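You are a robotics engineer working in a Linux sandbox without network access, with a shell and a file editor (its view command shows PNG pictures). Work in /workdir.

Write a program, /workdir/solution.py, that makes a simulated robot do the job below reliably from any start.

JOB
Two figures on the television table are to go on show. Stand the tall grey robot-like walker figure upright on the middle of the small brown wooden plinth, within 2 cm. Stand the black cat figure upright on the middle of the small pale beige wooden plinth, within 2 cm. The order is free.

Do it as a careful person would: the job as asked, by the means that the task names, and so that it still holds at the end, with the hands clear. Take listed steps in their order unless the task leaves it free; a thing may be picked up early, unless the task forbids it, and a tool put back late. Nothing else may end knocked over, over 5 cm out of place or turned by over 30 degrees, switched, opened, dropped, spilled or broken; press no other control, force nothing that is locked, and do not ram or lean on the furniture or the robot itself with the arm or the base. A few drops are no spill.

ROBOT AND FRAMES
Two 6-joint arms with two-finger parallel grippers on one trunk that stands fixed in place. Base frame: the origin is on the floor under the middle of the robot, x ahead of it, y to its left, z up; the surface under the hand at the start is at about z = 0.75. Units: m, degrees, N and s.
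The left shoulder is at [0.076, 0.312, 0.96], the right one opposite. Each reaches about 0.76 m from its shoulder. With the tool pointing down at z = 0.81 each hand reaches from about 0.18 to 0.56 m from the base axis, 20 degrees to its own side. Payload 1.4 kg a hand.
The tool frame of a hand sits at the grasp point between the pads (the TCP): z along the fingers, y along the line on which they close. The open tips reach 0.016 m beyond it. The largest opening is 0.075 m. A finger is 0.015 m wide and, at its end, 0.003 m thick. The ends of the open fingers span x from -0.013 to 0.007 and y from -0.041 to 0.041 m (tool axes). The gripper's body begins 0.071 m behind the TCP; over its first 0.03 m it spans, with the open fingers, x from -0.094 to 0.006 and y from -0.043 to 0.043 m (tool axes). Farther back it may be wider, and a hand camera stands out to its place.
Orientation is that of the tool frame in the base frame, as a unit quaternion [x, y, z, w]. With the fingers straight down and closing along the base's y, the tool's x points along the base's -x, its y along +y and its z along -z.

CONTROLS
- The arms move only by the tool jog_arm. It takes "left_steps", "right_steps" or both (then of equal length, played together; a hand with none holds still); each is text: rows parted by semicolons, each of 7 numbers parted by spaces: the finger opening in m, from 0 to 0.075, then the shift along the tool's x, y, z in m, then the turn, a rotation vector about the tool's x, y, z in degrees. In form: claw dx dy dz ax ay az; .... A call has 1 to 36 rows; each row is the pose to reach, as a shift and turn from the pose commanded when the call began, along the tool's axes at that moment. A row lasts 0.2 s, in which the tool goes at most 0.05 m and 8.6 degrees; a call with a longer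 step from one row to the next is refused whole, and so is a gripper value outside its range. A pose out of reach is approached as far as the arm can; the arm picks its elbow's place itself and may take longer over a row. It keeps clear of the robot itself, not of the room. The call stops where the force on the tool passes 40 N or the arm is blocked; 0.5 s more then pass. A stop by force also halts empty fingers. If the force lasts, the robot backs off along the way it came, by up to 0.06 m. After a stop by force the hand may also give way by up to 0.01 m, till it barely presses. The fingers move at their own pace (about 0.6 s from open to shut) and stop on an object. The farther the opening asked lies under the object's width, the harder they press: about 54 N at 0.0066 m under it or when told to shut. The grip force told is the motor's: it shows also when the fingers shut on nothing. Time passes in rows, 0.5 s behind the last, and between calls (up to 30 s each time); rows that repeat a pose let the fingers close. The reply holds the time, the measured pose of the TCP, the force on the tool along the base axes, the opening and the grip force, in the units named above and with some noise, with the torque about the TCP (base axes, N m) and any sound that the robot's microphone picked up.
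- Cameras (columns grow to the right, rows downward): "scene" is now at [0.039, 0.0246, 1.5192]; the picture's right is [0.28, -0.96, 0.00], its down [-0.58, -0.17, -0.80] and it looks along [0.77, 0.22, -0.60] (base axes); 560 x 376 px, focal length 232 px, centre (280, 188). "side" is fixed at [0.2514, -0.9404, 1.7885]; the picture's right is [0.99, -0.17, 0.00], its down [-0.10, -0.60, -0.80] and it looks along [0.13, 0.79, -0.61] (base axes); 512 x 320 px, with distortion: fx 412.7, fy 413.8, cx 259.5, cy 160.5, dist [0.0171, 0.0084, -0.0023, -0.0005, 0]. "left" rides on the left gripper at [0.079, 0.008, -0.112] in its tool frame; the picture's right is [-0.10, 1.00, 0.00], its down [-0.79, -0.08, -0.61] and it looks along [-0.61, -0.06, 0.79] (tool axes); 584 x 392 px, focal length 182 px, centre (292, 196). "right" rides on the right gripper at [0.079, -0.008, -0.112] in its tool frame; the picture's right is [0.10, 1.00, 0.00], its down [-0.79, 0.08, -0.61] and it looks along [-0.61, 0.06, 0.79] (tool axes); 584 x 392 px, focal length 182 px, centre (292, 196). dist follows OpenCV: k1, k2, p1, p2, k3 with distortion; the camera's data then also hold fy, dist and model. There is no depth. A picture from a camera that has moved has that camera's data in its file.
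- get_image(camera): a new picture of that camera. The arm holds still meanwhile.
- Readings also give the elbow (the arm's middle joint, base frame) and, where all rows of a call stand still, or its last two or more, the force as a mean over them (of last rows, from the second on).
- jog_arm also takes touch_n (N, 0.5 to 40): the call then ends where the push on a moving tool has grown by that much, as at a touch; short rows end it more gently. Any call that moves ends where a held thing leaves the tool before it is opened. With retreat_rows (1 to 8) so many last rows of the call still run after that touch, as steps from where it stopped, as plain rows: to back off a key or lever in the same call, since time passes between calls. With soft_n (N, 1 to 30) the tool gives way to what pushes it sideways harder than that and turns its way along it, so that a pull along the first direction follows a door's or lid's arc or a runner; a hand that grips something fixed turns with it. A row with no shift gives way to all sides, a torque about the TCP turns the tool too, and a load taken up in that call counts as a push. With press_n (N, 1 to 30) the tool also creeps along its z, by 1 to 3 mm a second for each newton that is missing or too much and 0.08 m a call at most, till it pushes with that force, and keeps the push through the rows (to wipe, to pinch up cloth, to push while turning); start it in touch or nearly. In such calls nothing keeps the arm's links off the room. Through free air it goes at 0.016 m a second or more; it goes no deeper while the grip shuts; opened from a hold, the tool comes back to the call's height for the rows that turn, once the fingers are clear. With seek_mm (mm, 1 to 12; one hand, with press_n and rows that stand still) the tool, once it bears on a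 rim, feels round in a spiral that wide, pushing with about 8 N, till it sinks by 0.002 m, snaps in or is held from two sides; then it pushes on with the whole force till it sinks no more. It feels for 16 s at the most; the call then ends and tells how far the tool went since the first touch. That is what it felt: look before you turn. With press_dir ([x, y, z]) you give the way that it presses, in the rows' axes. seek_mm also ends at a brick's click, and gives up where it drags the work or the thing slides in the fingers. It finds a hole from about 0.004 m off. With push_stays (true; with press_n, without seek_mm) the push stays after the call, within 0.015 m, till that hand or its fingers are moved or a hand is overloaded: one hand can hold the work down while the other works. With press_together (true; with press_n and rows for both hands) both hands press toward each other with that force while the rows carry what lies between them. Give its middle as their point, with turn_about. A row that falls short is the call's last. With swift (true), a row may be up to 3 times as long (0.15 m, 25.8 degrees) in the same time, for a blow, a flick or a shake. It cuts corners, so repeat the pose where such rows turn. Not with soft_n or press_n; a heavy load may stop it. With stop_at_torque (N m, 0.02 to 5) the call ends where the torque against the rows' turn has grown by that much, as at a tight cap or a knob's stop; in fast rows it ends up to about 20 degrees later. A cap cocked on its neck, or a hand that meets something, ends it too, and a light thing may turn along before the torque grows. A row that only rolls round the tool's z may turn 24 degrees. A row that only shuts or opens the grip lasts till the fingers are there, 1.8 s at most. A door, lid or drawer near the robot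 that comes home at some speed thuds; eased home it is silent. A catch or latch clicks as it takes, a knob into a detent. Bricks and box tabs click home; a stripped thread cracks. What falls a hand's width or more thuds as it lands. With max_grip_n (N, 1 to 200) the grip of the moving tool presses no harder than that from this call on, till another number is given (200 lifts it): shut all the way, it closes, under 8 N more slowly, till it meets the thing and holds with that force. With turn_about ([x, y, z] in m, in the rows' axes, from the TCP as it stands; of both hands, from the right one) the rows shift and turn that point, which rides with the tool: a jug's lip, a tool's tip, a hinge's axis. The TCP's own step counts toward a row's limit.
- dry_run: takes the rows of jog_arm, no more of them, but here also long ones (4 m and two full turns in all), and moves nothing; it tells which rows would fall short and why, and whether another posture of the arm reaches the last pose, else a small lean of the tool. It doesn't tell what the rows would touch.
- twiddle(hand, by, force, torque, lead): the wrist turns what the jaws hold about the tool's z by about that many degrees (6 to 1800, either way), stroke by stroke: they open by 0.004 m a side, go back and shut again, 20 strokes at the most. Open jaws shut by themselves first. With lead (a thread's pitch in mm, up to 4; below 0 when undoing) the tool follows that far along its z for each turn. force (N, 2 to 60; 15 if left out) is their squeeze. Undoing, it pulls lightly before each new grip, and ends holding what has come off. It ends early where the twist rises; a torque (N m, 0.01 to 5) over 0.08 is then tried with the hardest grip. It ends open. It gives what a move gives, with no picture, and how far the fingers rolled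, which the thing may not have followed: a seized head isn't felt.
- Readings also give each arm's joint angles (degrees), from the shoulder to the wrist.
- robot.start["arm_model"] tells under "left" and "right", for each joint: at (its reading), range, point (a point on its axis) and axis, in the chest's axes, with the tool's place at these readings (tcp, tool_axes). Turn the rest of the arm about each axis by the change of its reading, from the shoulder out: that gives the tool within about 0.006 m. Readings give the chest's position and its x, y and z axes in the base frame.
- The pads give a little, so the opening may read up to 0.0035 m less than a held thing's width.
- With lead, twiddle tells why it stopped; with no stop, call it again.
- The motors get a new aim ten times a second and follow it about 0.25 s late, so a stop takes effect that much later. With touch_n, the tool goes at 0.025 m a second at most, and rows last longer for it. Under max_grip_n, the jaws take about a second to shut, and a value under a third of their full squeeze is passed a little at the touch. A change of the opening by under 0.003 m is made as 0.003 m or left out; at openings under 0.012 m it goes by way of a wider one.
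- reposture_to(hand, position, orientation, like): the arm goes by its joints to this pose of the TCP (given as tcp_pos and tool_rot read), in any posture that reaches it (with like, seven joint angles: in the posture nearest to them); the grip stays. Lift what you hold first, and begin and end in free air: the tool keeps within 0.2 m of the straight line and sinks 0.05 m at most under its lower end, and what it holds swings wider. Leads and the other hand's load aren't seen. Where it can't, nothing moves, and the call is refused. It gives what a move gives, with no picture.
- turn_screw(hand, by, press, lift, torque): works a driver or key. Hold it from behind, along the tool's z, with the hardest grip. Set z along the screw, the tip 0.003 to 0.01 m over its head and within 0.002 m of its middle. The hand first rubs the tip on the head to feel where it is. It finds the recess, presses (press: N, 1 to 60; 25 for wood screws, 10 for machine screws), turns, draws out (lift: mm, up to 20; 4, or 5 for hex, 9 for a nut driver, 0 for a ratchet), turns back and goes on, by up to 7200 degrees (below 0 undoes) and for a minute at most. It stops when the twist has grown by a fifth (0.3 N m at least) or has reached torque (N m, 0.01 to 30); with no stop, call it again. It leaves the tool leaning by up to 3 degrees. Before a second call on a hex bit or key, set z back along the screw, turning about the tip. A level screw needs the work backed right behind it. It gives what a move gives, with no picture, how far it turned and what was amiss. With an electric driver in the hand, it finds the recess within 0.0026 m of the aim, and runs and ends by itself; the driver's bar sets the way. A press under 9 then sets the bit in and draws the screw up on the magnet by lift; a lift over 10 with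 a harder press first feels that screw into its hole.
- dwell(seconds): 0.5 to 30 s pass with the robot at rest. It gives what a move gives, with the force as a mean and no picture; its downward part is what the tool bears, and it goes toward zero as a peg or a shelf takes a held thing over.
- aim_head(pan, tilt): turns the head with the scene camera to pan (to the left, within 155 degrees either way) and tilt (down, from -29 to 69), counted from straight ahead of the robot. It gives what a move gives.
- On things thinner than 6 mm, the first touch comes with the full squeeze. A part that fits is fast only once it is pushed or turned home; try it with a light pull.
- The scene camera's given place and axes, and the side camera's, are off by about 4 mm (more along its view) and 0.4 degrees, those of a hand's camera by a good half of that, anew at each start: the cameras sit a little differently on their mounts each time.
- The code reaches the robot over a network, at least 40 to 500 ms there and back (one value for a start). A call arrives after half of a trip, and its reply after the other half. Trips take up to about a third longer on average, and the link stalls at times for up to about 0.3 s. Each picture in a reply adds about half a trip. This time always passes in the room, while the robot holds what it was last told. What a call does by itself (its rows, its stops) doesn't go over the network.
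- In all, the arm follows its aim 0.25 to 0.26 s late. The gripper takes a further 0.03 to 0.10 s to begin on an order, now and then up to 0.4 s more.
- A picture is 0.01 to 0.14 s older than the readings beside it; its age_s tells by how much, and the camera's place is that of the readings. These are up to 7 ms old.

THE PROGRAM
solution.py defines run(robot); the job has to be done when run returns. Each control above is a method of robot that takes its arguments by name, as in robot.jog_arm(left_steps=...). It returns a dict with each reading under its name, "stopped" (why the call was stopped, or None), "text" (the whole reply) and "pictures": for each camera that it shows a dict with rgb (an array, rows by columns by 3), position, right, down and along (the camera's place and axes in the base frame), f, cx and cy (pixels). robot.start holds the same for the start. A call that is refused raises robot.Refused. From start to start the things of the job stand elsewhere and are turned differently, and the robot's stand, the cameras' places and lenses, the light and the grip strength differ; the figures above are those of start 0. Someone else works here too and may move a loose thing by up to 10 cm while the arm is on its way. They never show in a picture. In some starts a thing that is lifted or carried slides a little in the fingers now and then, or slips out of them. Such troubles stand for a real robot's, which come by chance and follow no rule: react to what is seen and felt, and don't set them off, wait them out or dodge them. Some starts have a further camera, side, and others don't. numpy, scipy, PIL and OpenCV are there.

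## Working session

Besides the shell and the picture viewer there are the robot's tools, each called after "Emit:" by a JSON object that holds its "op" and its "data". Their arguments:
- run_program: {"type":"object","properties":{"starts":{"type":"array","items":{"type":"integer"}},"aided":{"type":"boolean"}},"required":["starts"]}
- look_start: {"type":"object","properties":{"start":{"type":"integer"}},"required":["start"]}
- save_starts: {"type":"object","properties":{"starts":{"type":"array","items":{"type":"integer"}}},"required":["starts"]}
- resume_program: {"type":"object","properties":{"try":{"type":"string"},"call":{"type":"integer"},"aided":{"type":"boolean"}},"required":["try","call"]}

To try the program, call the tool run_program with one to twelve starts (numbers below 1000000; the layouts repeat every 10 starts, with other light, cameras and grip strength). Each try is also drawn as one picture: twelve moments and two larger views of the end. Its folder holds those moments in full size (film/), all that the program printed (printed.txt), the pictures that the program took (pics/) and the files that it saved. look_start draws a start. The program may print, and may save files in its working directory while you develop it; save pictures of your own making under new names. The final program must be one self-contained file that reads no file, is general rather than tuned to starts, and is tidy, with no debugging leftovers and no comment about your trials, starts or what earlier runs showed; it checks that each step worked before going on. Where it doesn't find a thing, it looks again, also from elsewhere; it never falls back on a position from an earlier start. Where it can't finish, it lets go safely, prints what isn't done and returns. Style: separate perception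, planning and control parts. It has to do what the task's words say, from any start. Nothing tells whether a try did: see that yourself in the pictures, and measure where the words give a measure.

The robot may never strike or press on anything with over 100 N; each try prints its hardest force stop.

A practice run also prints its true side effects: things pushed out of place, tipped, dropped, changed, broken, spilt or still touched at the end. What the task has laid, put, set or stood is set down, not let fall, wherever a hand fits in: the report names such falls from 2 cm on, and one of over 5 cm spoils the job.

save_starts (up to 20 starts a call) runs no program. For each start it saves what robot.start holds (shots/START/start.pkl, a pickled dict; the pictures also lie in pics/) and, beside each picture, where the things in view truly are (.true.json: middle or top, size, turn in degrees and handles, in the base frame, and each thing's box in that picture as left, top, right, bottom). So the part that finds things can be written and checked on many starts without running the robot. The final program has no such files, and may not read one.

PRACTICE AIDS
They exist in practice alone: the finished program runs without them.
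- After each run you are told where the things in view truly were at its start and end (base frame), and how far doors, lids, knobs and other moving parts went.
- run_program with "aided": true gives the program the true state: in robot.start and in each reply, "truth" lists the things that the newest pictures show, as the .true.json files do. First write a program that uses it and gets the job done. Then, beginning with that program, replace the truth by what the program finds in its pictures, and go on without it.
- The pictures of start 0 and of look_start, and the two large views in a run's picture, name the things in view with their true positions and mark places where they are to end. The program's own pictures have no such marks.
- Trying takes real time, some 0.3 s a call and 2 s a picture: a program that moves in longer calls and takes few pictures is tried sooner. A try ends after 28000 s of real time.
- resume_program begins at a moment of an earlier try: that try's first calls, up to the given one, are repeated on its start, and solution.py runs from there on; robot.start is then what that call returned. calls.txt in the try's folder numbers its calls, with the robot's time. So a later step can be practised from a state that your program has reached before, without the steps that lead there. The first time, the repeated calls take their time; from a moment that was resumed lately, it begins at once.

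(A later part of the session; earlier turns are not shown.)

View /workdir/v/scenes0.png

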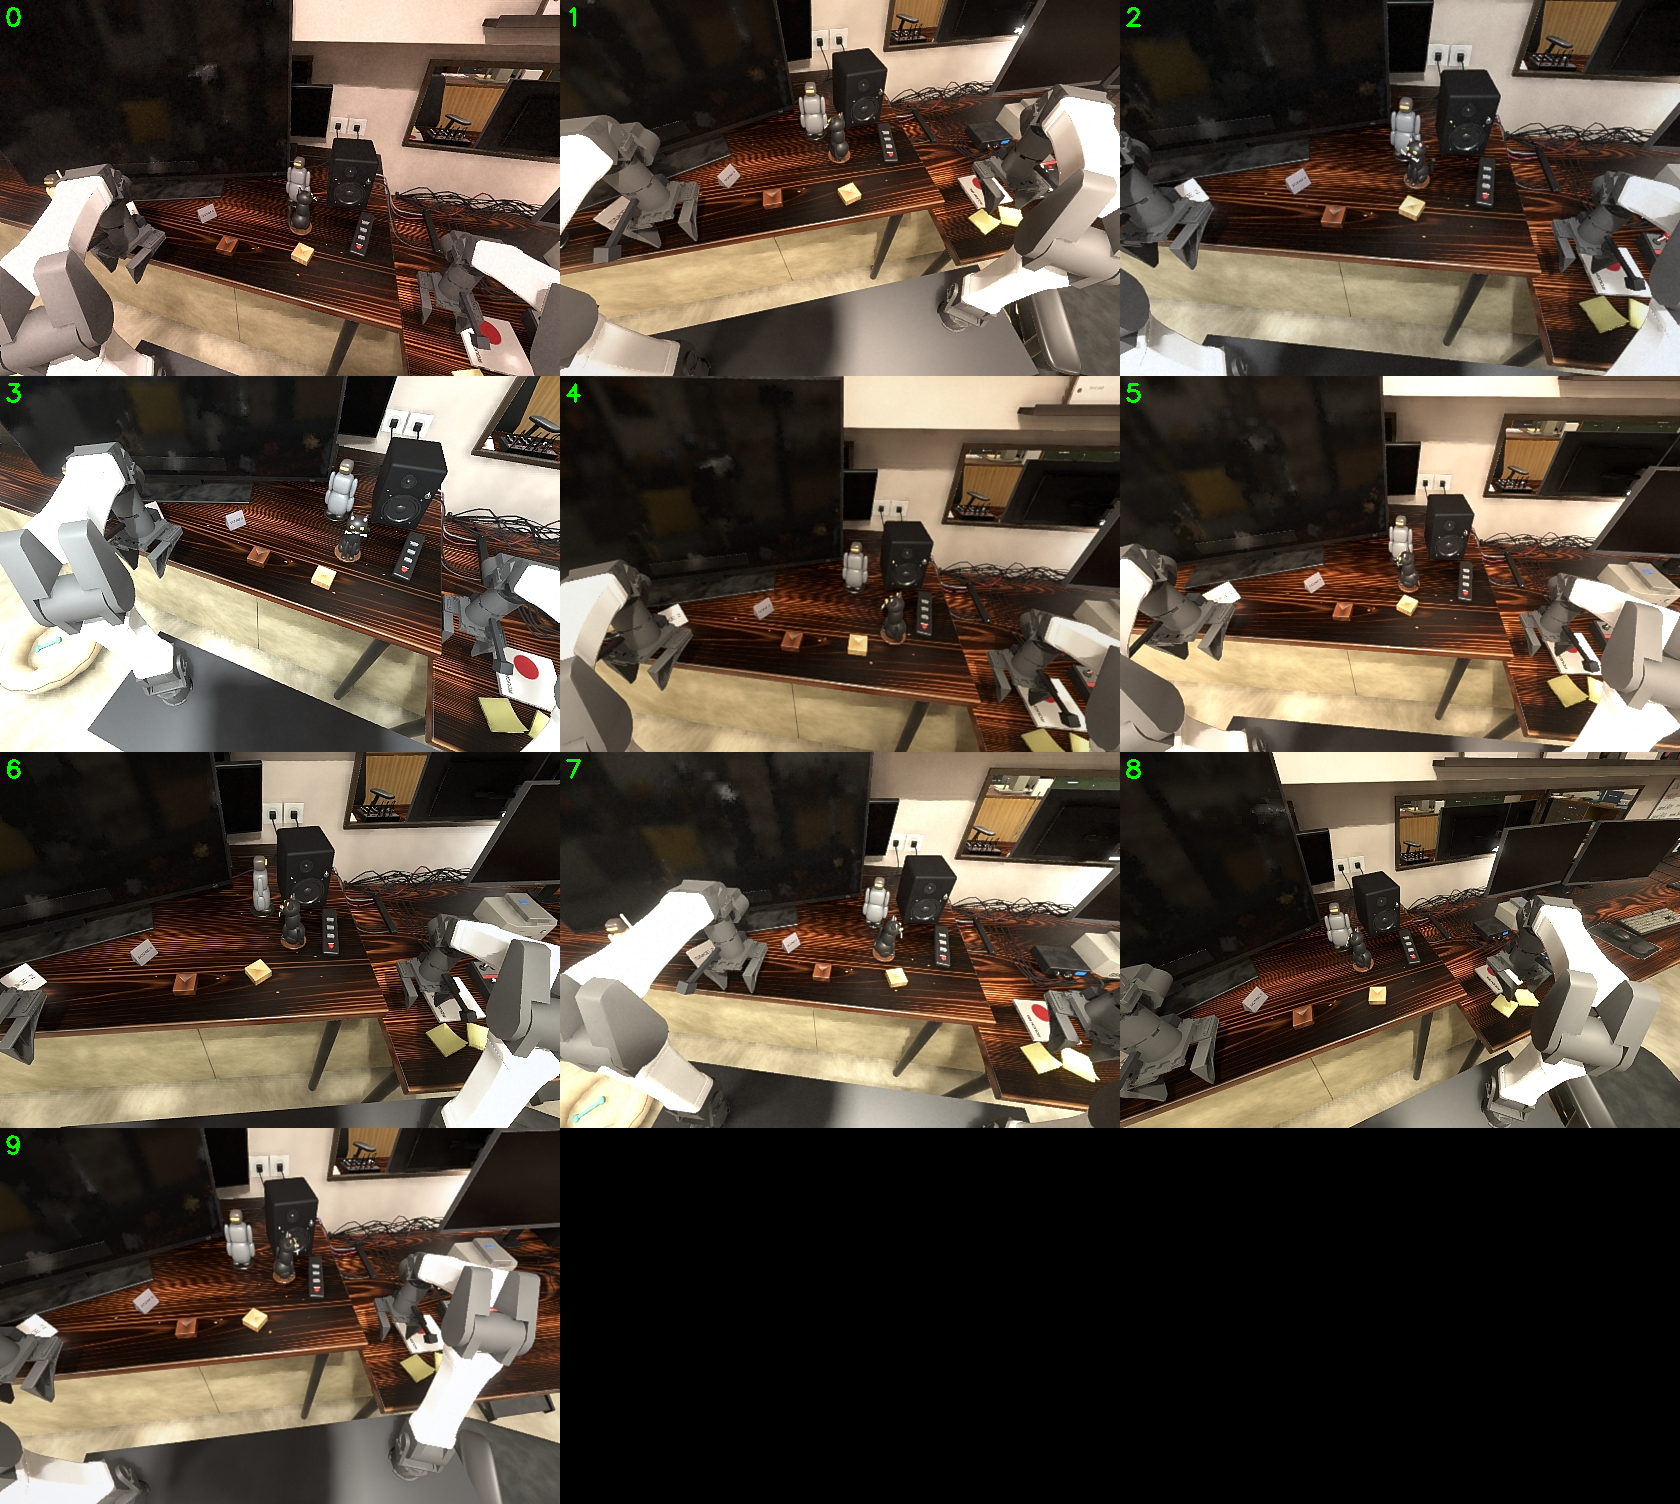

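```bash
cd /workdir; python3 -c "
import pickle,numpy as np,cv2,json
ims=[]
for i in [3,16,17,18,19,12]:
    s=pickle.load(open(f'shots/{i}/start.pkl','rb'))
    im=s['pictures']['scene']['rgb'][:,:,::-1].copy()
    T=json.load(open(f'shots/{i}/pics/000_scene.true.json'))['things']
    b=[t['box'] for t in T if t['name']=='cat figure'][0]
    cx,cy=(b[0]+b[2])//2-20,(b[1]+b[3])//2-10
    im=cv2.copyMakeBorder(im,100,100,100,100,0)
    c=im[cy+100-70:cy+100+70,cx+100-70:cx+100+70]
    ims.append(cv2.resize(c,None,fx=4,fy=4,interpolation=cv2.INTER_CUBIC))
cv2.imwrite('v/z.png',np.vstack([np.hstack(ims[:3]),np.hstack(ims[3:])]))
"
```

```text
(no output)
```

View /workdir/v/z.png

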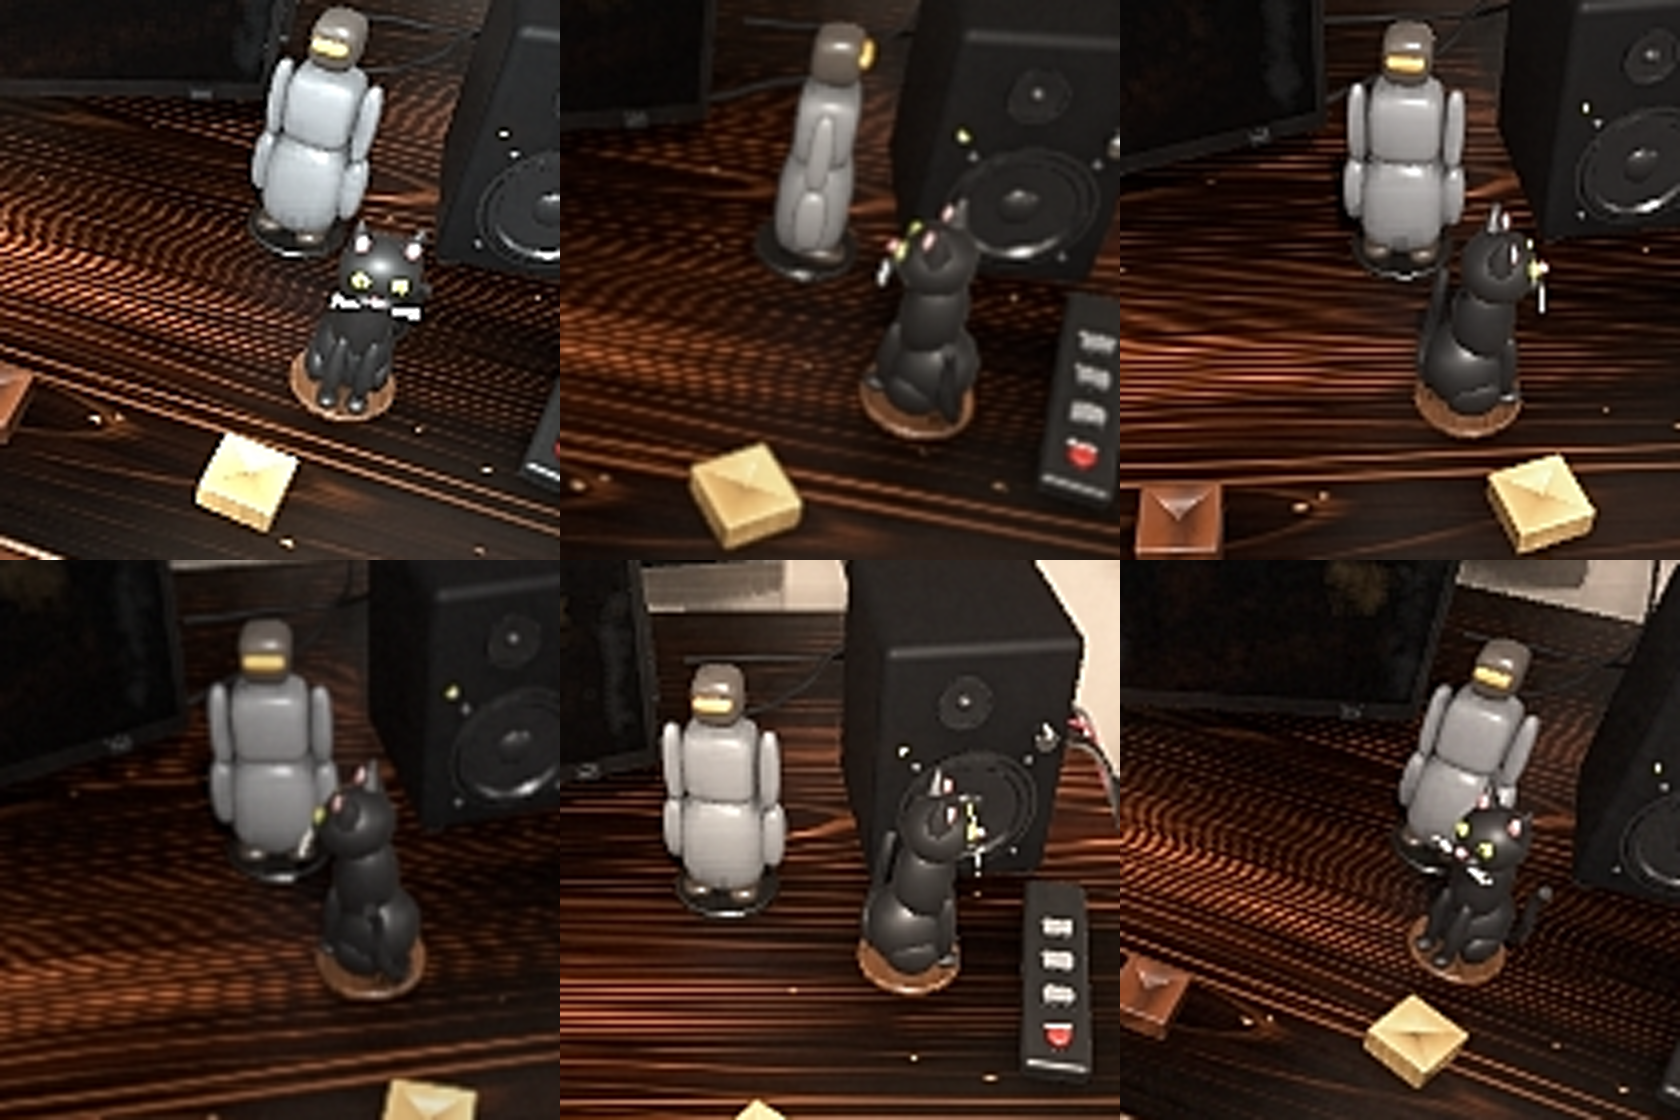

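```bash
cd /workdir; mkdir -p dev; cat > dev/k0.py <<'E'
import pickle,numpy as np
from scipy.spatial.transform import Rotation as Ro
np.set_printoptions(precision=4,suppress=True,linewidth=160)
def chain(m,q):
    R=np.eye(3);t=np.zeros(3);pts=[];ax=[]
    for a,p,q0,qq in zip(m['axis'],m['point'],m['at'],q):
        a=np.array(a);p=np.array(p)
        pts.append(R@p+t);ax.append(R@a)
        Rj=Ro.from_rotvec(a*np.radians(qq-q0)).as_matrix()
        t=R@(p-Rj@p)+t;R=R@Rj
    return np.array(pts),np.array(ax),R@np.array(m['tcp'])+t,R@np.array(m['tool_axes']).T
for i in (0,1):
  s=pickle.load(open(f'shots/{i}/start.pkl','rb'))
  for h in ('left','right'):
    p,a,t,R=chain(s['arm_model'][h],[0,0,0,90,0,90,0])
    print(h);print(np.hstack([p,a]));print(t);print(R)
E
python3 dev/k0.py
```

```text
left
[[ 0.06    0.3    -0.0409  0.      0.     -1.    ]
 [ 0.08    0.2999  0.      0.      1.      0.    ]
 [ 0.08    0.2999  0.      0.      0.      0.    ]
 [ 0.08    0.3     0.264   0.      1.     -0.    ]
 [ 0.325   0.3     0.324   0.      1.     -0.    ]
 [ 0.3989  0.3     0.3634 -0.0001  0.      1.    ]
 [ 0.4343  0.3     0.3239 -1.     -0.0001 -0.0001]]
[0.5653 0.3    0.28  ]
[[ 0.0001 -0.      1.    ]
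 [-0.0001  1.      0.0001]
 [-1.     -0.      0.0001]]
right
[[ 0.06   -0.3    -0.0409  0.      0.      1.    ]
 [ 0.08   -0.2999  0.      0.      1.      0.    ]
 [ 0.08   -0.2999  0.      0.      0.      0.    ]
 [ 0.08   -0.3     0.264   0.      1.     -0.    ]
 [ 0.325  -0.3     0.324   0.      1.     -0.    ]
 [ 0.399  -0.3001  0.3635 -0.      0.     -1.    ]
 [ 0.4343 -0.3     0.3239  1.     -0.      0.0001]]
[ 0.5653 -0.3     0.28  ]
[[ 0.      0.      1.    ]
 [ 0.      1.     -0.    ]
 [-1.      0.0001  0.0001]]
left
[[ 0.06    0.3    -0.0409  0.      0.     -1.    ]
 [ 0.08    0.3     0.     -0.      1.      0.    ]
 [ 0.08    0.3     0.      0.      0.      0.    ]
 [ 0.08    0.3     0.264  -0.      1.     -0.    ]
 [ 0.3249  0.3     0.324  -0.      1.     -0.    ]
 [ 0.3989  0.3     0.3636 -0.0001 -0.      1.    ]
 [ 0.4342  0.3     0.324  -1.      0.0001 -0.0001]]
[0.5653 0.3    0.2801]
[[ 0.0002 -0.      1.    ]
 [ 0.0001  1.     -0.0001]
 [-1.     -0.      0.0001]]
right
[[ 0.06   -0.3    -0.0409  0.      0.      1.    ]
 [ 0.08   -0.3     0.      0.0001  1.      0.    ]
 [ 0.08   -0.3     0.      0.      0.      0.    ]
 [ 0.08   -0.3     0.264   0.0001  1.      0.    ]
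 [ 0.325  -0.3     0.324   0.0001  1.     -0.    ]
 [ 0.399  -0.3     0.3635 -0.0001  0.     -1.    ]
 [ 0.4343 -0.3     0.324   1.     -0.0001 -0.0001]]
[ 0.5652 -0.3001  0.28  ]
[[-0.0001  0.0001  1.    ]
 [ 0.      1.     -0.0001]
 [-1.      0.     -0.0001]]
```

Emit:
{"op": "look_start", "data": {"start": 6}}

```text
time_s: 0.0
left_tcp_pos: [0.2363, 0.4634, 1.0346]
left_tool_rot: [-0.002, 1.0, 0.005, -0.002]
left_ft_force: [0.6, -0.6, 0.2]
left_ft_torque: [-0.05, -0.01, 0.03]
left_finger_gap: 0.0749
left_gripper_force: 0.1
left_joint angles: [-36.2, 1.4, 0.0, 90.8, 87.6, 90.6, -36.0]
left_elbow: [0.0811, 0.316, 1.2239]
right_tcp_pos: [0.3748, -0.4072, 0.8846]
right_tool_rot: [0.002, 1.0, 0.0, -0.007]
right_ft_force: [-0.4, 0.1, -0.1]
right_ft_torque: [0.0, -0.05, -0.03]
right_finger_gap: 0.0749
right_gripper_force: 0.0
right_joint angles: [-16.5, 26.1, 0.0, 94.4, 60.3, 90.3, -16.3]
right_elbow: [0.1912, -0.3391, 1.1971]
chest position: [0.0, 0.0, 0.9598]
chest axes: [[1.0, 0.0, 0.0], [0.0, 1.0, 0.0], [0.0, 0.0, 1.0]]
head pan, tilt: [-3.6, 46.5]
pictures: runs/002_start6/pics/000_scene.png, runs/002_start6/pics/000_right.png, runs/002_start6/pics/000_left.png, runs/002_start6/pics/000_side.png
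```

View /workdir/runs/002_start6/pics/000_side.png

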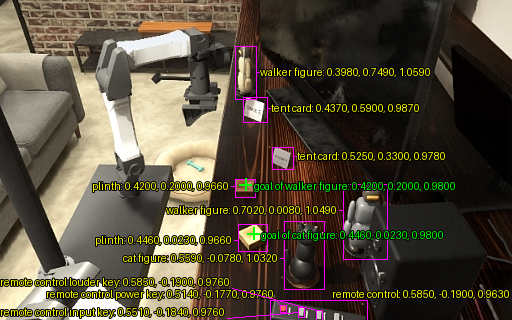

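```bash
cd /workdir; cat > dev/kin.py <<'E'
import numpy as np
from scipy.spatial.transform import Rotation as Ro
def tool_rot(az,pitch,roll=0):
    a,p=np.radians([az,pitch])
    z=np.array([np.cos(a)*np.cos(p),np.sin(a)*np.cos(p),-np.sin(p)])
    y=np.array([-np.sin(a),np.cos(a),0]);x=np.cross(y,z)
    return np.c_[x,y,z]@Ro.from_euler('z',roll,degrees=True).as_matrix()
LO=np.array([-148,-88,2,-88,2,-118.]);HI=np.array([173,118,175,88,178,118.])
def ik(hand,p,R):
    s=1 if hand=='left' else -1
    base=np.array([0.06,0.3*s,0.96])
    W=p-R@np.array([0.044,0,0.1663])
    d=W-base;a=np.arctan2(d[1],d[0])
    u=np.array([np.cos(a),np.sin(a),0]);n=np.array([-np.sin(a),np.cos(a),0])
    z=R[:,2];zr,zz,zn=z@u,z[2],z@n
    ph=np.arctan2(-zz,zr) # pitch down
    yaw=np.arcsin(np.clip(zn,-1,1))
    r=d@u-0.02-0.074*np.cos(ph);h=d[2]+0.074*np.sin(ph)
    L1,L2=0.264,np.hypot(0.245,0.06);D=np.hypot(r,h)
    if D>L1+L2:return None,D
    e1=np.arctan2(h,r)+np.arccos((L1**2+D**2-L2**2)/(2*L1*D))
    e2=np.arctan2(h-L1*np.sin(e1),r-L1*np.cos(e1))
    q2=np.pi/2-e1;fp=np.arctan2(0.06,0.245)-e2
    q3=fp-q2+np.pi/2;q4=ph-fp
    up=u*np.sin(ph)+np.array([0,0,np.cos(ph)])
    x0=-up;y0=np.cross(z,x0)
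    roll=np.arctan2(R[:,0]@y0,R[:,0]@x0)
    return np.degrees([-s*a,q2,q3,q4,np.pi/2+s*yaw,-s*roll]),D
if __name__=='__main__':
    import pickle
    np.set_printoptions(precision=1,suppress=True)
    s=pickle.load(open('shots/2/start.pkl','rb'))
    for h in('left','right'):
        print(ik(h,np.array(s[h+'_tcp_pos']),Ro.from_quat(s[h+'_tool_rot']).as_matrix()),s[h+'_joint angles'])
    for name,p in [('w0',(0.69,.145,1.12)),('w2',(.69,.045,1.12)),('w6',(.702,.008,1.12)),('pl',(.42,.3,1.145)),('pl',(.42,.1,1.145)),('cat',(.577,0,1.045)),('cat',(.62,0,1.045))]:
        p=np.array(p);az=np.degrees(np.arctan2(p[1]-.3,p[0]-.06))
        for pitch in(-10,0,10,20,30,40,50):
            print(name,p,pitch,*ik('left',p,tool_rot(az,pitch)))
E
python3 dev/kin.py
```

```text
(array([-36.1,   1.4,  90.7,  87.4,  90.6, -35.9]), np.float64(0.40428719363173876)) [-36.2, 1.3, 0.0, 90.8, 87.4, 90.6, -36.0]
(array([-16.5,  25.9,  94.4,  59.5,  90.3, -17. ]), np.float64(0.3936011090979811)) [-16.5, 26.0, 0.0, 94.3, 59.5, 90.3, -17.0]
w0 [0.7 0.1 1.1] -10 [ 13.8  32.   86.  -38.   90.   -0. ] 0.4170781084933337
w0 [0.7 0.1 1.1] 0 [ 13.8  31.3  77.4 -18.7  90.   -0. ] 0.43879198469079794
w0 [0.7 0.1 1.1] 10 [13.8 34.4 63.2  2.4 90.   0. ] 0.4689103297618147
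w0 [0.7 0.1 1.1] 20 [13.8 44.2 37.6 28.2 90.  -0. ] 0.505112816050595
w0 [0.7 0.1 1.1] 30 None 0.5452092852617813
w0 [0.7 0.1 1.1] 40 None 0.5873158450574415
w0 [0.7 0.1 1.1] 50 None 0.629881124436549
w2 [0.7 0.  1.1] -10 [ 22.   39.2  74.4 -33.6  90.   -0. ] 0.4456909561111234
w2 [0.7 0.  1.1] 0 [ 22.   39.3  64.6 -13.8  90.   -0. ] 0.4663378216758122
w2 [0.7 0.  1.1] 10 [22.  44.4 46.4  9.2 90.  -0. ] 0.49548604845996874
w2 [0.7 0.  1.1] 20 None 0.5309378174176955
w2 [0.7 0.  1.1] 30 None 0.5705531892253881
w2 [0.7 0.  1.1] 40 None 0.6124446868808056
w2 [0.7 0.  1.1] 50 None 0.6550281238702577
w6 [0.7 0.  1.1] -10 [ 24.5  45.9  62.8 -28.8  90.   -0. ] 0.4696735354131201
w6 [0.7 0.  1.1] 0 [24.5 47.3 50.8 -8.1 90.  -0. ] 0.4895184619058999
w6 [0.7 0.  1.1] 10 None 0.517921507620511
w6 [0.7 0.  1.1] 20 None 0.5527810483720971
w6 [0.7 0.  1.1] 30 None 0.5920024035303938
w6 [0.7 0.  1.1] 40 None 0.6337020597893364
w6 [0.7 0.  1.1] 50 None 0.6762752813281675
pl [0.4 0.3 1.1] -10 [ -0.  -36.  145.9 -29.9  90.   -0. ] 0.20971754229318287
pl [0.4 0.3 1.1] 0 [ -0.  -35.2 135.9 -10.7  90.   -0. ] 0.2497620667755615
pl [0.4 0.3 1.1] 10 [ -0.  -31.3 124.9   6.4  90.   -0. ] 0.29197777440444156
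pl [0.4 0.3 1.1] 20 [ -0.  -25.4 113.   22.3  90.   -0. ] 0.3345091157368161
pl [0.4 0.3 1.1] 30 [ -0.  -17.9 100.2  37.6  90.   -0. ] 0.3761747844999958
pl [0.4 0.3 1.1] 40 [-0.  -9.1 86.3 52.7 90.  -0. ] 0.41615461285107075
pl [0.4 0.3 1.1] 50 [-0.   1.1 70.7 68.2 90.  -0. ] 0.4538341469443975
pl [0.4 0.1 1.1] -10 [ 29.1 -21.7 138.9 -37.2  90.   -0. ] 0.23788169057027075
pl [0.4 0.1 1.1] 0 [ 29.1 -22.3 129.5 -17.2  90.   -0. ] 0.27459222120097787
pl [0.4 0.1 1.1] 10 [ 29.1 -19.6 118.5   1.1  90.    0. ] 0.3153429212019096
pl [0.4 0.1 1.1] 20 [ 29.1 -14.4 106.1  18.3  90.    0. ] 0.35774020922107636
pl [0.4 0.1 1.1] 30 [29.1 -7.2 92.1 35.  90.  -0. ] 0.4001805926355298
pl [0.4 0.1 1.1] 40 [29.1  1.9 76.2 51.9 90.  -0. ] 0.4415463112166469
pl [0.4 0.1 1.1] 50 [29.1 13.5 56.3 70.1 90.   0. ] 0.48101561853105007
cat [0.6 0.  1. ] -10 [ 30.1  28.7 110.1 -58.8  90.   -0. ] 0.34450974142322616
cat [0.6 0.  1. ] 0 [ 30.1  24.8 105.  -39.8  90.   -0. ] 0.36125397541974735
cat [0.6 0.  1. ] 10 [ 30.1  23.9  96.3 -20.2  90.    0. ] 0.38798349966783136
cat [0.6 0.  1. ] 20 [30.1 26.1 84.1 -0.2 90.  -0. ] 0.4220885484142942
cat [0.6 0.  1. ] 30 [30.1 32.1 67.3 20.7 90.  -0. ] 0.4610288773977548
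cat [0.6 0.  1. ] 40 [30.1 44.2 40.1 45.7 90.  -0. ] 0.5026459553998238
cat [0.6 0.  1. ] 50 None 0.5452120271778647
cat [0.6 0.  1. ] -10 [ 28.2  35.6  98.7 -54.3  90.    0. ] 0.38097930096692467
cat [0.6 0.  1. ] 0 [ 28.2  32.3  93.4 -35.7  90.   -0. ] 0.39656324243559293
cat [0.6 0.  1. ] 10 [ 28.2  32.   84.1 -16.1  90.   -0. ] 0.4220631849219964
cat [0.6 0.  1. ] 20 [28.2 35.3 70.1  4.6 90.   0. ] 0.4551216695825268
cat [0.6 0.  1. ] 30 [28.2 43.7 48.  28.2 90.   0. ] 0.49333204806670294
cat [0.6 0.  1. ] 40 None 0.5345638418553571
cat [0.6 0.  1. ] 50 None 0.5770562822381907
```

```bash
cd /workdir; cat > dev/ex1.py <<'E'
import pickle,time
def run(robot):
    st=robot.start
    T={t['name']:t for t in st['truth'] if 'size' in t and t['centre'][1]<0.5} if isinstance(st['truth'],list) else None
    print(type(st['truth']), str(st['truth'])[:300])
    log=[]
    def rec(tag,r):
        log.append((tag,r)); print('==',tag); print(r['text']); print(list(r.get('pictures',{})))
        return r
    def go(h,p,R):
        try:
            return rec(f'go {h} {p}',robot.reposture_to(hand=h,position=[float(v) for v in p],orientation=[float(v) for v in Ro.from_matrix(R).as_quat()]))
        except robot.Refused as e: print('refused',e)
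    rec('up',robot.jog_arm(left_steps=';'.join(f'0.075 0 0 {-0.02*i} 0 0 0' for i in range(1,9)),right_steps=';'.join(f'0.075 0 0 {-0.035*i} 0 0 0' for i in range(1,9))))
    rec('head',robot.aim_head(pan=10,tilt=42))
    cat=np.array(T['cat figure']['centre']);wk=np.array(T['walker figure']['centre'])
    for h,s in(('left',1),('right',-1)):
        for tgt,dz,pitch,daz,back in((cat,0.03,20,0,0.12),(cat,0.05,5,0,0.06),(cat,0.08,40,0,0.1),(cat,0.05,15,35,0.09)):
            az=np.degrees(np.arctan2(tgt[1]-.3*s,tgt[0]-.06))-s*daz
            R=tool_rot(az,pitch);p=tgt+[0,0,dz]-R[:,2]*back
            go(h,p,R)
            rec('img',robot.get_image(camera=h))
        rec('img',robot.get_image(camera='scene'))
        rec('img',robot.get_image(camera='side'))
        go(h,[0.3,0.35*s,1.2],tool_rot(0,20))
    pickle.dump(log,open('log.pkl','wb'))
E
(sed '/^if __name__/,$d' dev/kin.py; cat dev/ex1.py) > solution.py
```

```text
(no output)
```

Emit:
{"op": "run_program", "data": {"starts": [4], "aided": true}}

```text
start 4: the program ran to its end; ended at 19 s after 24 calls; force stops 0; side effects: none; picture: runs/003_start4/film.png
truly, at the start (base frame, m): walker figure middle [0.69, 0.045, 1.049], turned -100.0 degrees; plinth middle [0.42, 0.2, 0.966], turned 0.0 degrees; cat figure middle [0.488, -0.085, 1.032], turned 147.0 degrees; plinth middle [0.433, 0.015, 0.966], turned -1.0 degrees; sticky note pad middle [0.325, -0.51, 0.753], turned -70.0 degrees; disc mailer middle [0.455, -0.59, 0.756], turned 2.0 degrees; tent card middle [0.437, 0.59, 0.987], turned -35.0 degrees; sticky note pad middle [0.322, -0.62, 0.753], turned -115.0 degrees; remote control power key middle [0.514, -0.177, 0.976], slid to -0.0 (shut 0.0, open 0.003); remote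 control input key middle [0.551, -0.184, 0.976], slid to -0.0 (shut 0.0, open 0.003); remote control middle [0.585, -0.19, 0.963], turned 80.0 degrees; remote control louder key middle [0.585, -0.19, 0.976], slid to -0.0 (shut 0.0, open 0.003); tent card middle [0.525, 0.33, 0.978], turned -35.0 degrees; walker figure middle [0.398, 0.749, 1.059], turned -70.0 degrees; remote control quieter key middle [0.619, -0.196, 0.976], slid to -0.0 (shut 0.0, open 0.003); audio mixer mic level knob middle [0.383, -0.73, 0.788], turned to 0.0 degrees (shut 0.0, open 270.0)
truly, at the end (base frame, m): walker figure middle [0.69, 0.045, 1.049], turned -100.0 degrees; plinth middle [0.42, 0.2, 0.966], turned 0.0 degrees; cat figure middle [0.488, -0.085, 1.032], turned 147.0 degrees; plinth middle [0.433, 0.015, 0.966], turned -1.0 degrees; remote control input key middle [0.551, -0.184, 0.976], slid to -0.0 (shut 0.0, open 0.003); remote control louder key middle [0.585, -0.19, 0.976], slid to -0.0 (shut 0.0, open 0.003); remote control middle [0.585, -0.19, 0.963], turned 80.0 degrees; remote control quieter key middle [0.619, -0.196, 0.976], slid to -0.0 (shut 0.0, open 0.003); television speaker volume knob middle [0.692, -0.181, 1.09], turned to 135.0 degrees (shut 0.0, open 270.0); tent card middle [0.525, 0.33, 0.978], turned -35.0 degrees; television speaker middle [0.775, -0.125, 1.057], turned -84.0 degrees; tent card middle [0.437, 0.59, 0.987], turned -35.0 degrees; television middle [0.643, 0.58, 1.266], turned -70.0 degrees; walker figure middle [0.398, 0.749, 1.059], turned -70.0 degrees
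truly, parts that move: remote control power key slides from 0 (shut) to 3 (open) mm: -0 at the start, -0 to -0 on the way, -0 at the end; remote control input key slides from 0 (shut) to 3 (open) mm: -0 at the start, -0 to -0 on the way, -0 at the end; remote control louder key slides from 0 (shut) to 3 (open) mm: -0 at the start, -0 to -0 on the way, -0 at the end; remote control quieter key slides from 0 (shut) to 3 (open) mm: -0 at the start, -0 to -0 on the way, -0 at the end; audio mixer mic level knob turns from 0 (shut) to 270 (open) degrees: 0 at the start, 0 to 0 on the way, 0 at the end; television speaker volume knob turns from 0 (shut) to 270 (open) degrees: 135 at the start, 135 to 135 on the way, 135 at the end; audio mixer mic pan knob turns from 0 (shut) to 270 (open) degrees: 135 at the start, 135 to 135 on the way, 135 at the end; audio mixer mic bass knob turns from 0 (shut) to 270 (open) degrees: 135 at the start, 135 to 135 on the way, 135 at the end
[0.3004, 0.3495, 1.2025]
left_tool_rot: [0.005, 0.817, 0.001, 0.577]
left_ft_force: [0.7, -0.4, -0.2]
left_ft_torque: [0.02, -0.06, -0.06]
left_finger_gap: 0.0751
left_gripper_force: 0.1
left_joint angles: [-26.8, -40.0, 0.0, 103.0, 48.7, 64.6, -10.2]
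left_elbow: [-0.0739, 0.2322, 1.1621]
right_tcp_pos: [0.435, -0.113, 1.0917]
right_tool_rot: [-0.167, 0.716, 0.155, 0.66]
right_ft_force: [-1.1, 1.3, 2.9]
right_ft_torque: [-0.02, 0.11, -0.08]
right_finger_gap: 0.0751
right_gripper_force: 0.1
right_joint angles: [26.5, -18.3, 0.0, 134.7, -21.7, 90.1, 0.1]
right_elbow: [0.004, -0.3281, 1.2111]
chest position: [-0.0, 0.0, 0.9598]
chest axes: [[1.0, 0.0, 0.0], [0.0, 1.0, 0.0], [0.0, 0.0, 1.0]]
head pan, tilt: [10.1, 42.0]
[]
== img
taken
['right']
== go right [ 0.419547   -0.11938644  1.17627876]
time_s: 16.3
left_tcp_pos: [0.3004, 0.3493, 1.2025]
left_tool_rot: [0.005, 0.817, 0.001, 0.577]
left_ft_force: [-0.2, -0.9, -1.7]
left_ft_torque: [0.0, -0.06, -0.05]
left_finger_gap: 0.0751
left_gripper_force: 0.0
left_joint angles: [-26.8, -40.0, 0.0, 103.0, 48.7, 64.6, -10.2]
left_elbow: [-0.0739, 0.2322, 1.1621]
right_tcp_pos: [0.4195, -0.1205, 1.1765]
right_tool_rot: [-0.211, 0.88, 0.099, 0.414]
right_ft_force: [-2.3, -1.7, -4.2]
right_ft_torque: [0.05, -0.03, 0.03]
right_finger_gap: 0.0751
right_gripper_force: 0.2
right_joint angles: [26.5, 3.2, 0.0, 67.0, 59.4, 89.7, -0.3]
right_elbow: [0.091, -0.285, 1.2242]
chest position: [-0.0, 0.0, 0.9598]
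chest axes: [[1.0, 0.0, 0.0], [0.0, 1.0, 0.0], [0.0, 0.0, 1.0]]
head pan, tilt: [10.1, 42.0]
[]
== img
taken
['right']
== go right [ 0.4467486  -0.16152271  1.10529371]
time_s: 17.9
left_tcp_pos: [0.3004, 0.3493, 1.2025]
left_tool_rot: [0.005, 0.817, 0.001, 0.577]
left_ft_force: [0.1, -0.6, 0.1]
left_ft_torque: [0.05, -0.07, -0.03]
left_finger_gap: 0.0751
left_gripper_force: 0.1
left_joint angles: [-26.8, -40.0, 0.0, 103.0, 48.7, 64.6, -10.2]
left_elbow: [-0.0739, 0.2322, 1.1621]
right_tcp_pos: [0.4486, -0.1616, 1.1067]
right_tool_rot: [-0.404, 0.683, 0.309, 0.524]
right_ft_force: [5.3, -0.1, 4.4]
right_ft_torque: [-0.04, 0.16, -0.1]
right_finger_gap: 0.0751
right_gripper_force: 0.0
right_joint angles: [1.5, -4.5, 0.0, 107.3, 15.4, 33.6, -24.1]
right_elbow: [0.0589, -0.2999, 1.2229]
chest position: [-0.0, 0.0, 0.9598]
chest axes: [[1.0, 0.0, 0.0], [0.0, 1.0, 0.0], [0.0, 0.0, 1.0]]
head pan, tilt: [10.1, 42.0]
[]
== img
taken
['right']
== img
taken
['scene']
== img
taken
['side']
refused it found no way there; nothing moved
```

```bash
cd /workdir; ls runs/003_start4 runs/003_start4/*/; cat runs/003_start4/calls.txt; grep -n -A1 -E "refused|^==" runs/003_start4/printed.txt | grep -v -E "^--|taken" | head -60; head -3 runs/003_start4/printed.txt
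```

```text
runs/003_start4:
calls.txt
film
film.png
log.pkl
pics
printed.txt
solution.py

runs/003_start4/film/:
00_0s.png
01_0s.png
02_5s.png
03_5s.png
04_10s.png
05_10s.png
06_16s.png
07_16s.png
08_18s.png
09_18s.png
10_19s.png
11_19s.png

runs/003_start4/pics/:
000_left.json
000_left.png
000_right.json
000_right.png
000_scene.json
000_scene.png
000_side.json
000_side.png
004_left.json
004_left.png
007_left.json
007_left.png
009_left.json
009_left.png
011_left.json
011_left.png
012_scene.json
012_scene.png
013_side.json
013_side.png
016_right.json
016_right.png
018_right.json
018_right.png
021_right.json
021_right.png
023_right.json
023_right.png
024_scene.json
024_scene.png
025_side.json
025_side.png
1 0.8 s jog_arm
2 2.1 s aim_head
3 3.8 s reposture_to
4 4.0 s get_image
5 5.2 s reposture_to
6 5.3 s get_image
7 7.4 s reposture_to
8 7.6 s get_image
9 9.3 s reposture_to
10 9.5 s get_image
11 9.8 s get_image
12 10.0 s get_image
13 11.6 s reposture_to
14 13.0 s reposture_to
15 13.2 s get_image
16 14.3 s reposture_to
17 14.5 s get_image
18 16.3 s reposture_to
19 16.4 s get_image
20 17.9 s reposture_to
21 18.0 s get_image
22 18.3 s get_image
23 18.5 s get_image
2:== up
3-time_s: 0.8
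27:== head
28-time_s: 2.1
49:== go left [ 0.40416436 -0.0095871   1.10304242]
50-time_s: 3.8
71:== img
74:== go left [ 0.44356173 -0.04502633  1.08722934]
75-time_s: 5.2
96:== img
99:== go left [ 0.43104713 -0.03376903  1.17627876]
100-time_s: 7.4
121:== img
124:== go left [ 4.68403481e-01 -3.04195352e-04  1.10529371e+00]
125-time_s: 9.3
146:== img
149:== img
152:== img
155:== go left [0.3, 0.35, 1.2]
156-time_s: 11.6
177:== go right [ 0.38723595 -0.13561745  1.10304242]
178-time_s: 13.0
199:== img
202:== go right [ 0.43458859 -0.1118305   1.08722934]
203-time_s: 14.3
224:== img
227:== go right [ 0.419547   -0.11938644  1.17627876]
228-time_s: 16.3
249:== img
252:== go right [ 0.4467486  -0.16152271  1.10529371]
253-time_s: 17.9
274:== img
277:== img
280:== img
283:refused it found no way there; nothing moved
<class 'list'> [{'name': 'walker figure', 'centre': [0.69, 0.045, 1.049], 'size': [0.091, 0.08, 0.188], 'yaw': -100.0, 'tilt': 0, 'foot_top_z': [0.955, 1.143]}, {'name': 'plinth', 'centre': [0.42, 0.2, 0.966], 'size': [0.05, 0.05, 0.022], 'yaw': 0.0, 'tilt': 0, 'foot_top_z': [0.955, 0.977]}, {'name': 'cat figure',
== up
time_s: 0.8
```

View /workdir/runs/003_start4/film.png

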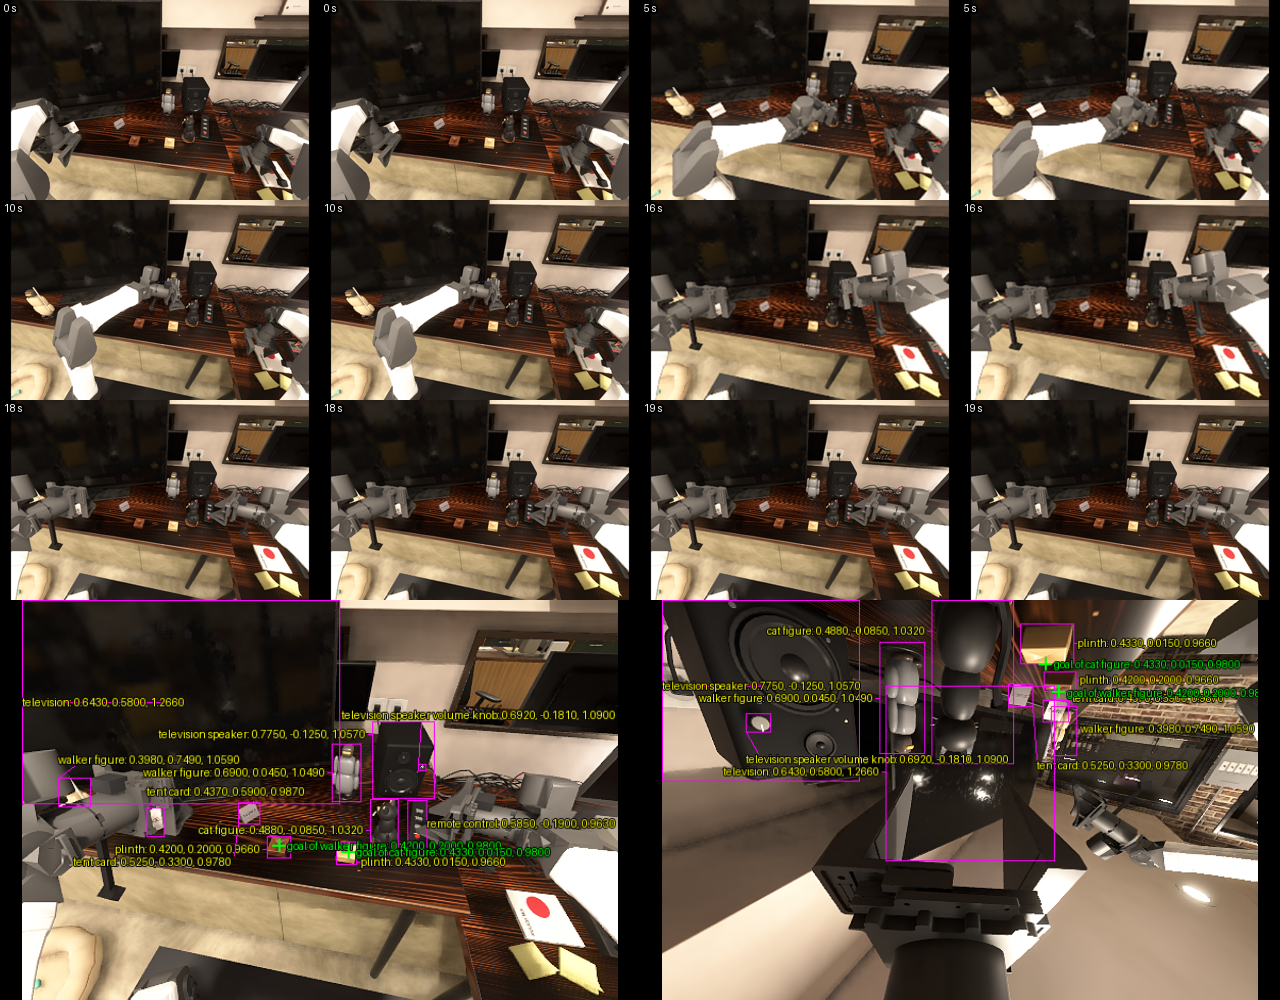

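```bash
cd /workdir; python3 -c "
import cv2,numpy as np
d='runs/003_start4/pics/'
n=['004_left','007_left','009_left','011_left','016_right','018_right','021_right','023_right']
ims=[cv2.imread(d+k+'.png')[::-1,::-1] for k in n]
ims.append(ims[0]*0)
cv2.imwrite('v/z.png',np.vstack([np.hstack(ims[r*3:r*3+3]) for r in range(3)]))
a=[cv2.resize(cv2.imread(d+k+'.png'),None,fx=1.7,fy=1.7,interpolation=cv2.INTER_CUBIC) for k in ('013_side','025_side')]
cv2.imwrite('v/z2.png',np.hstack(a))
"
```

```text
(no output)
```

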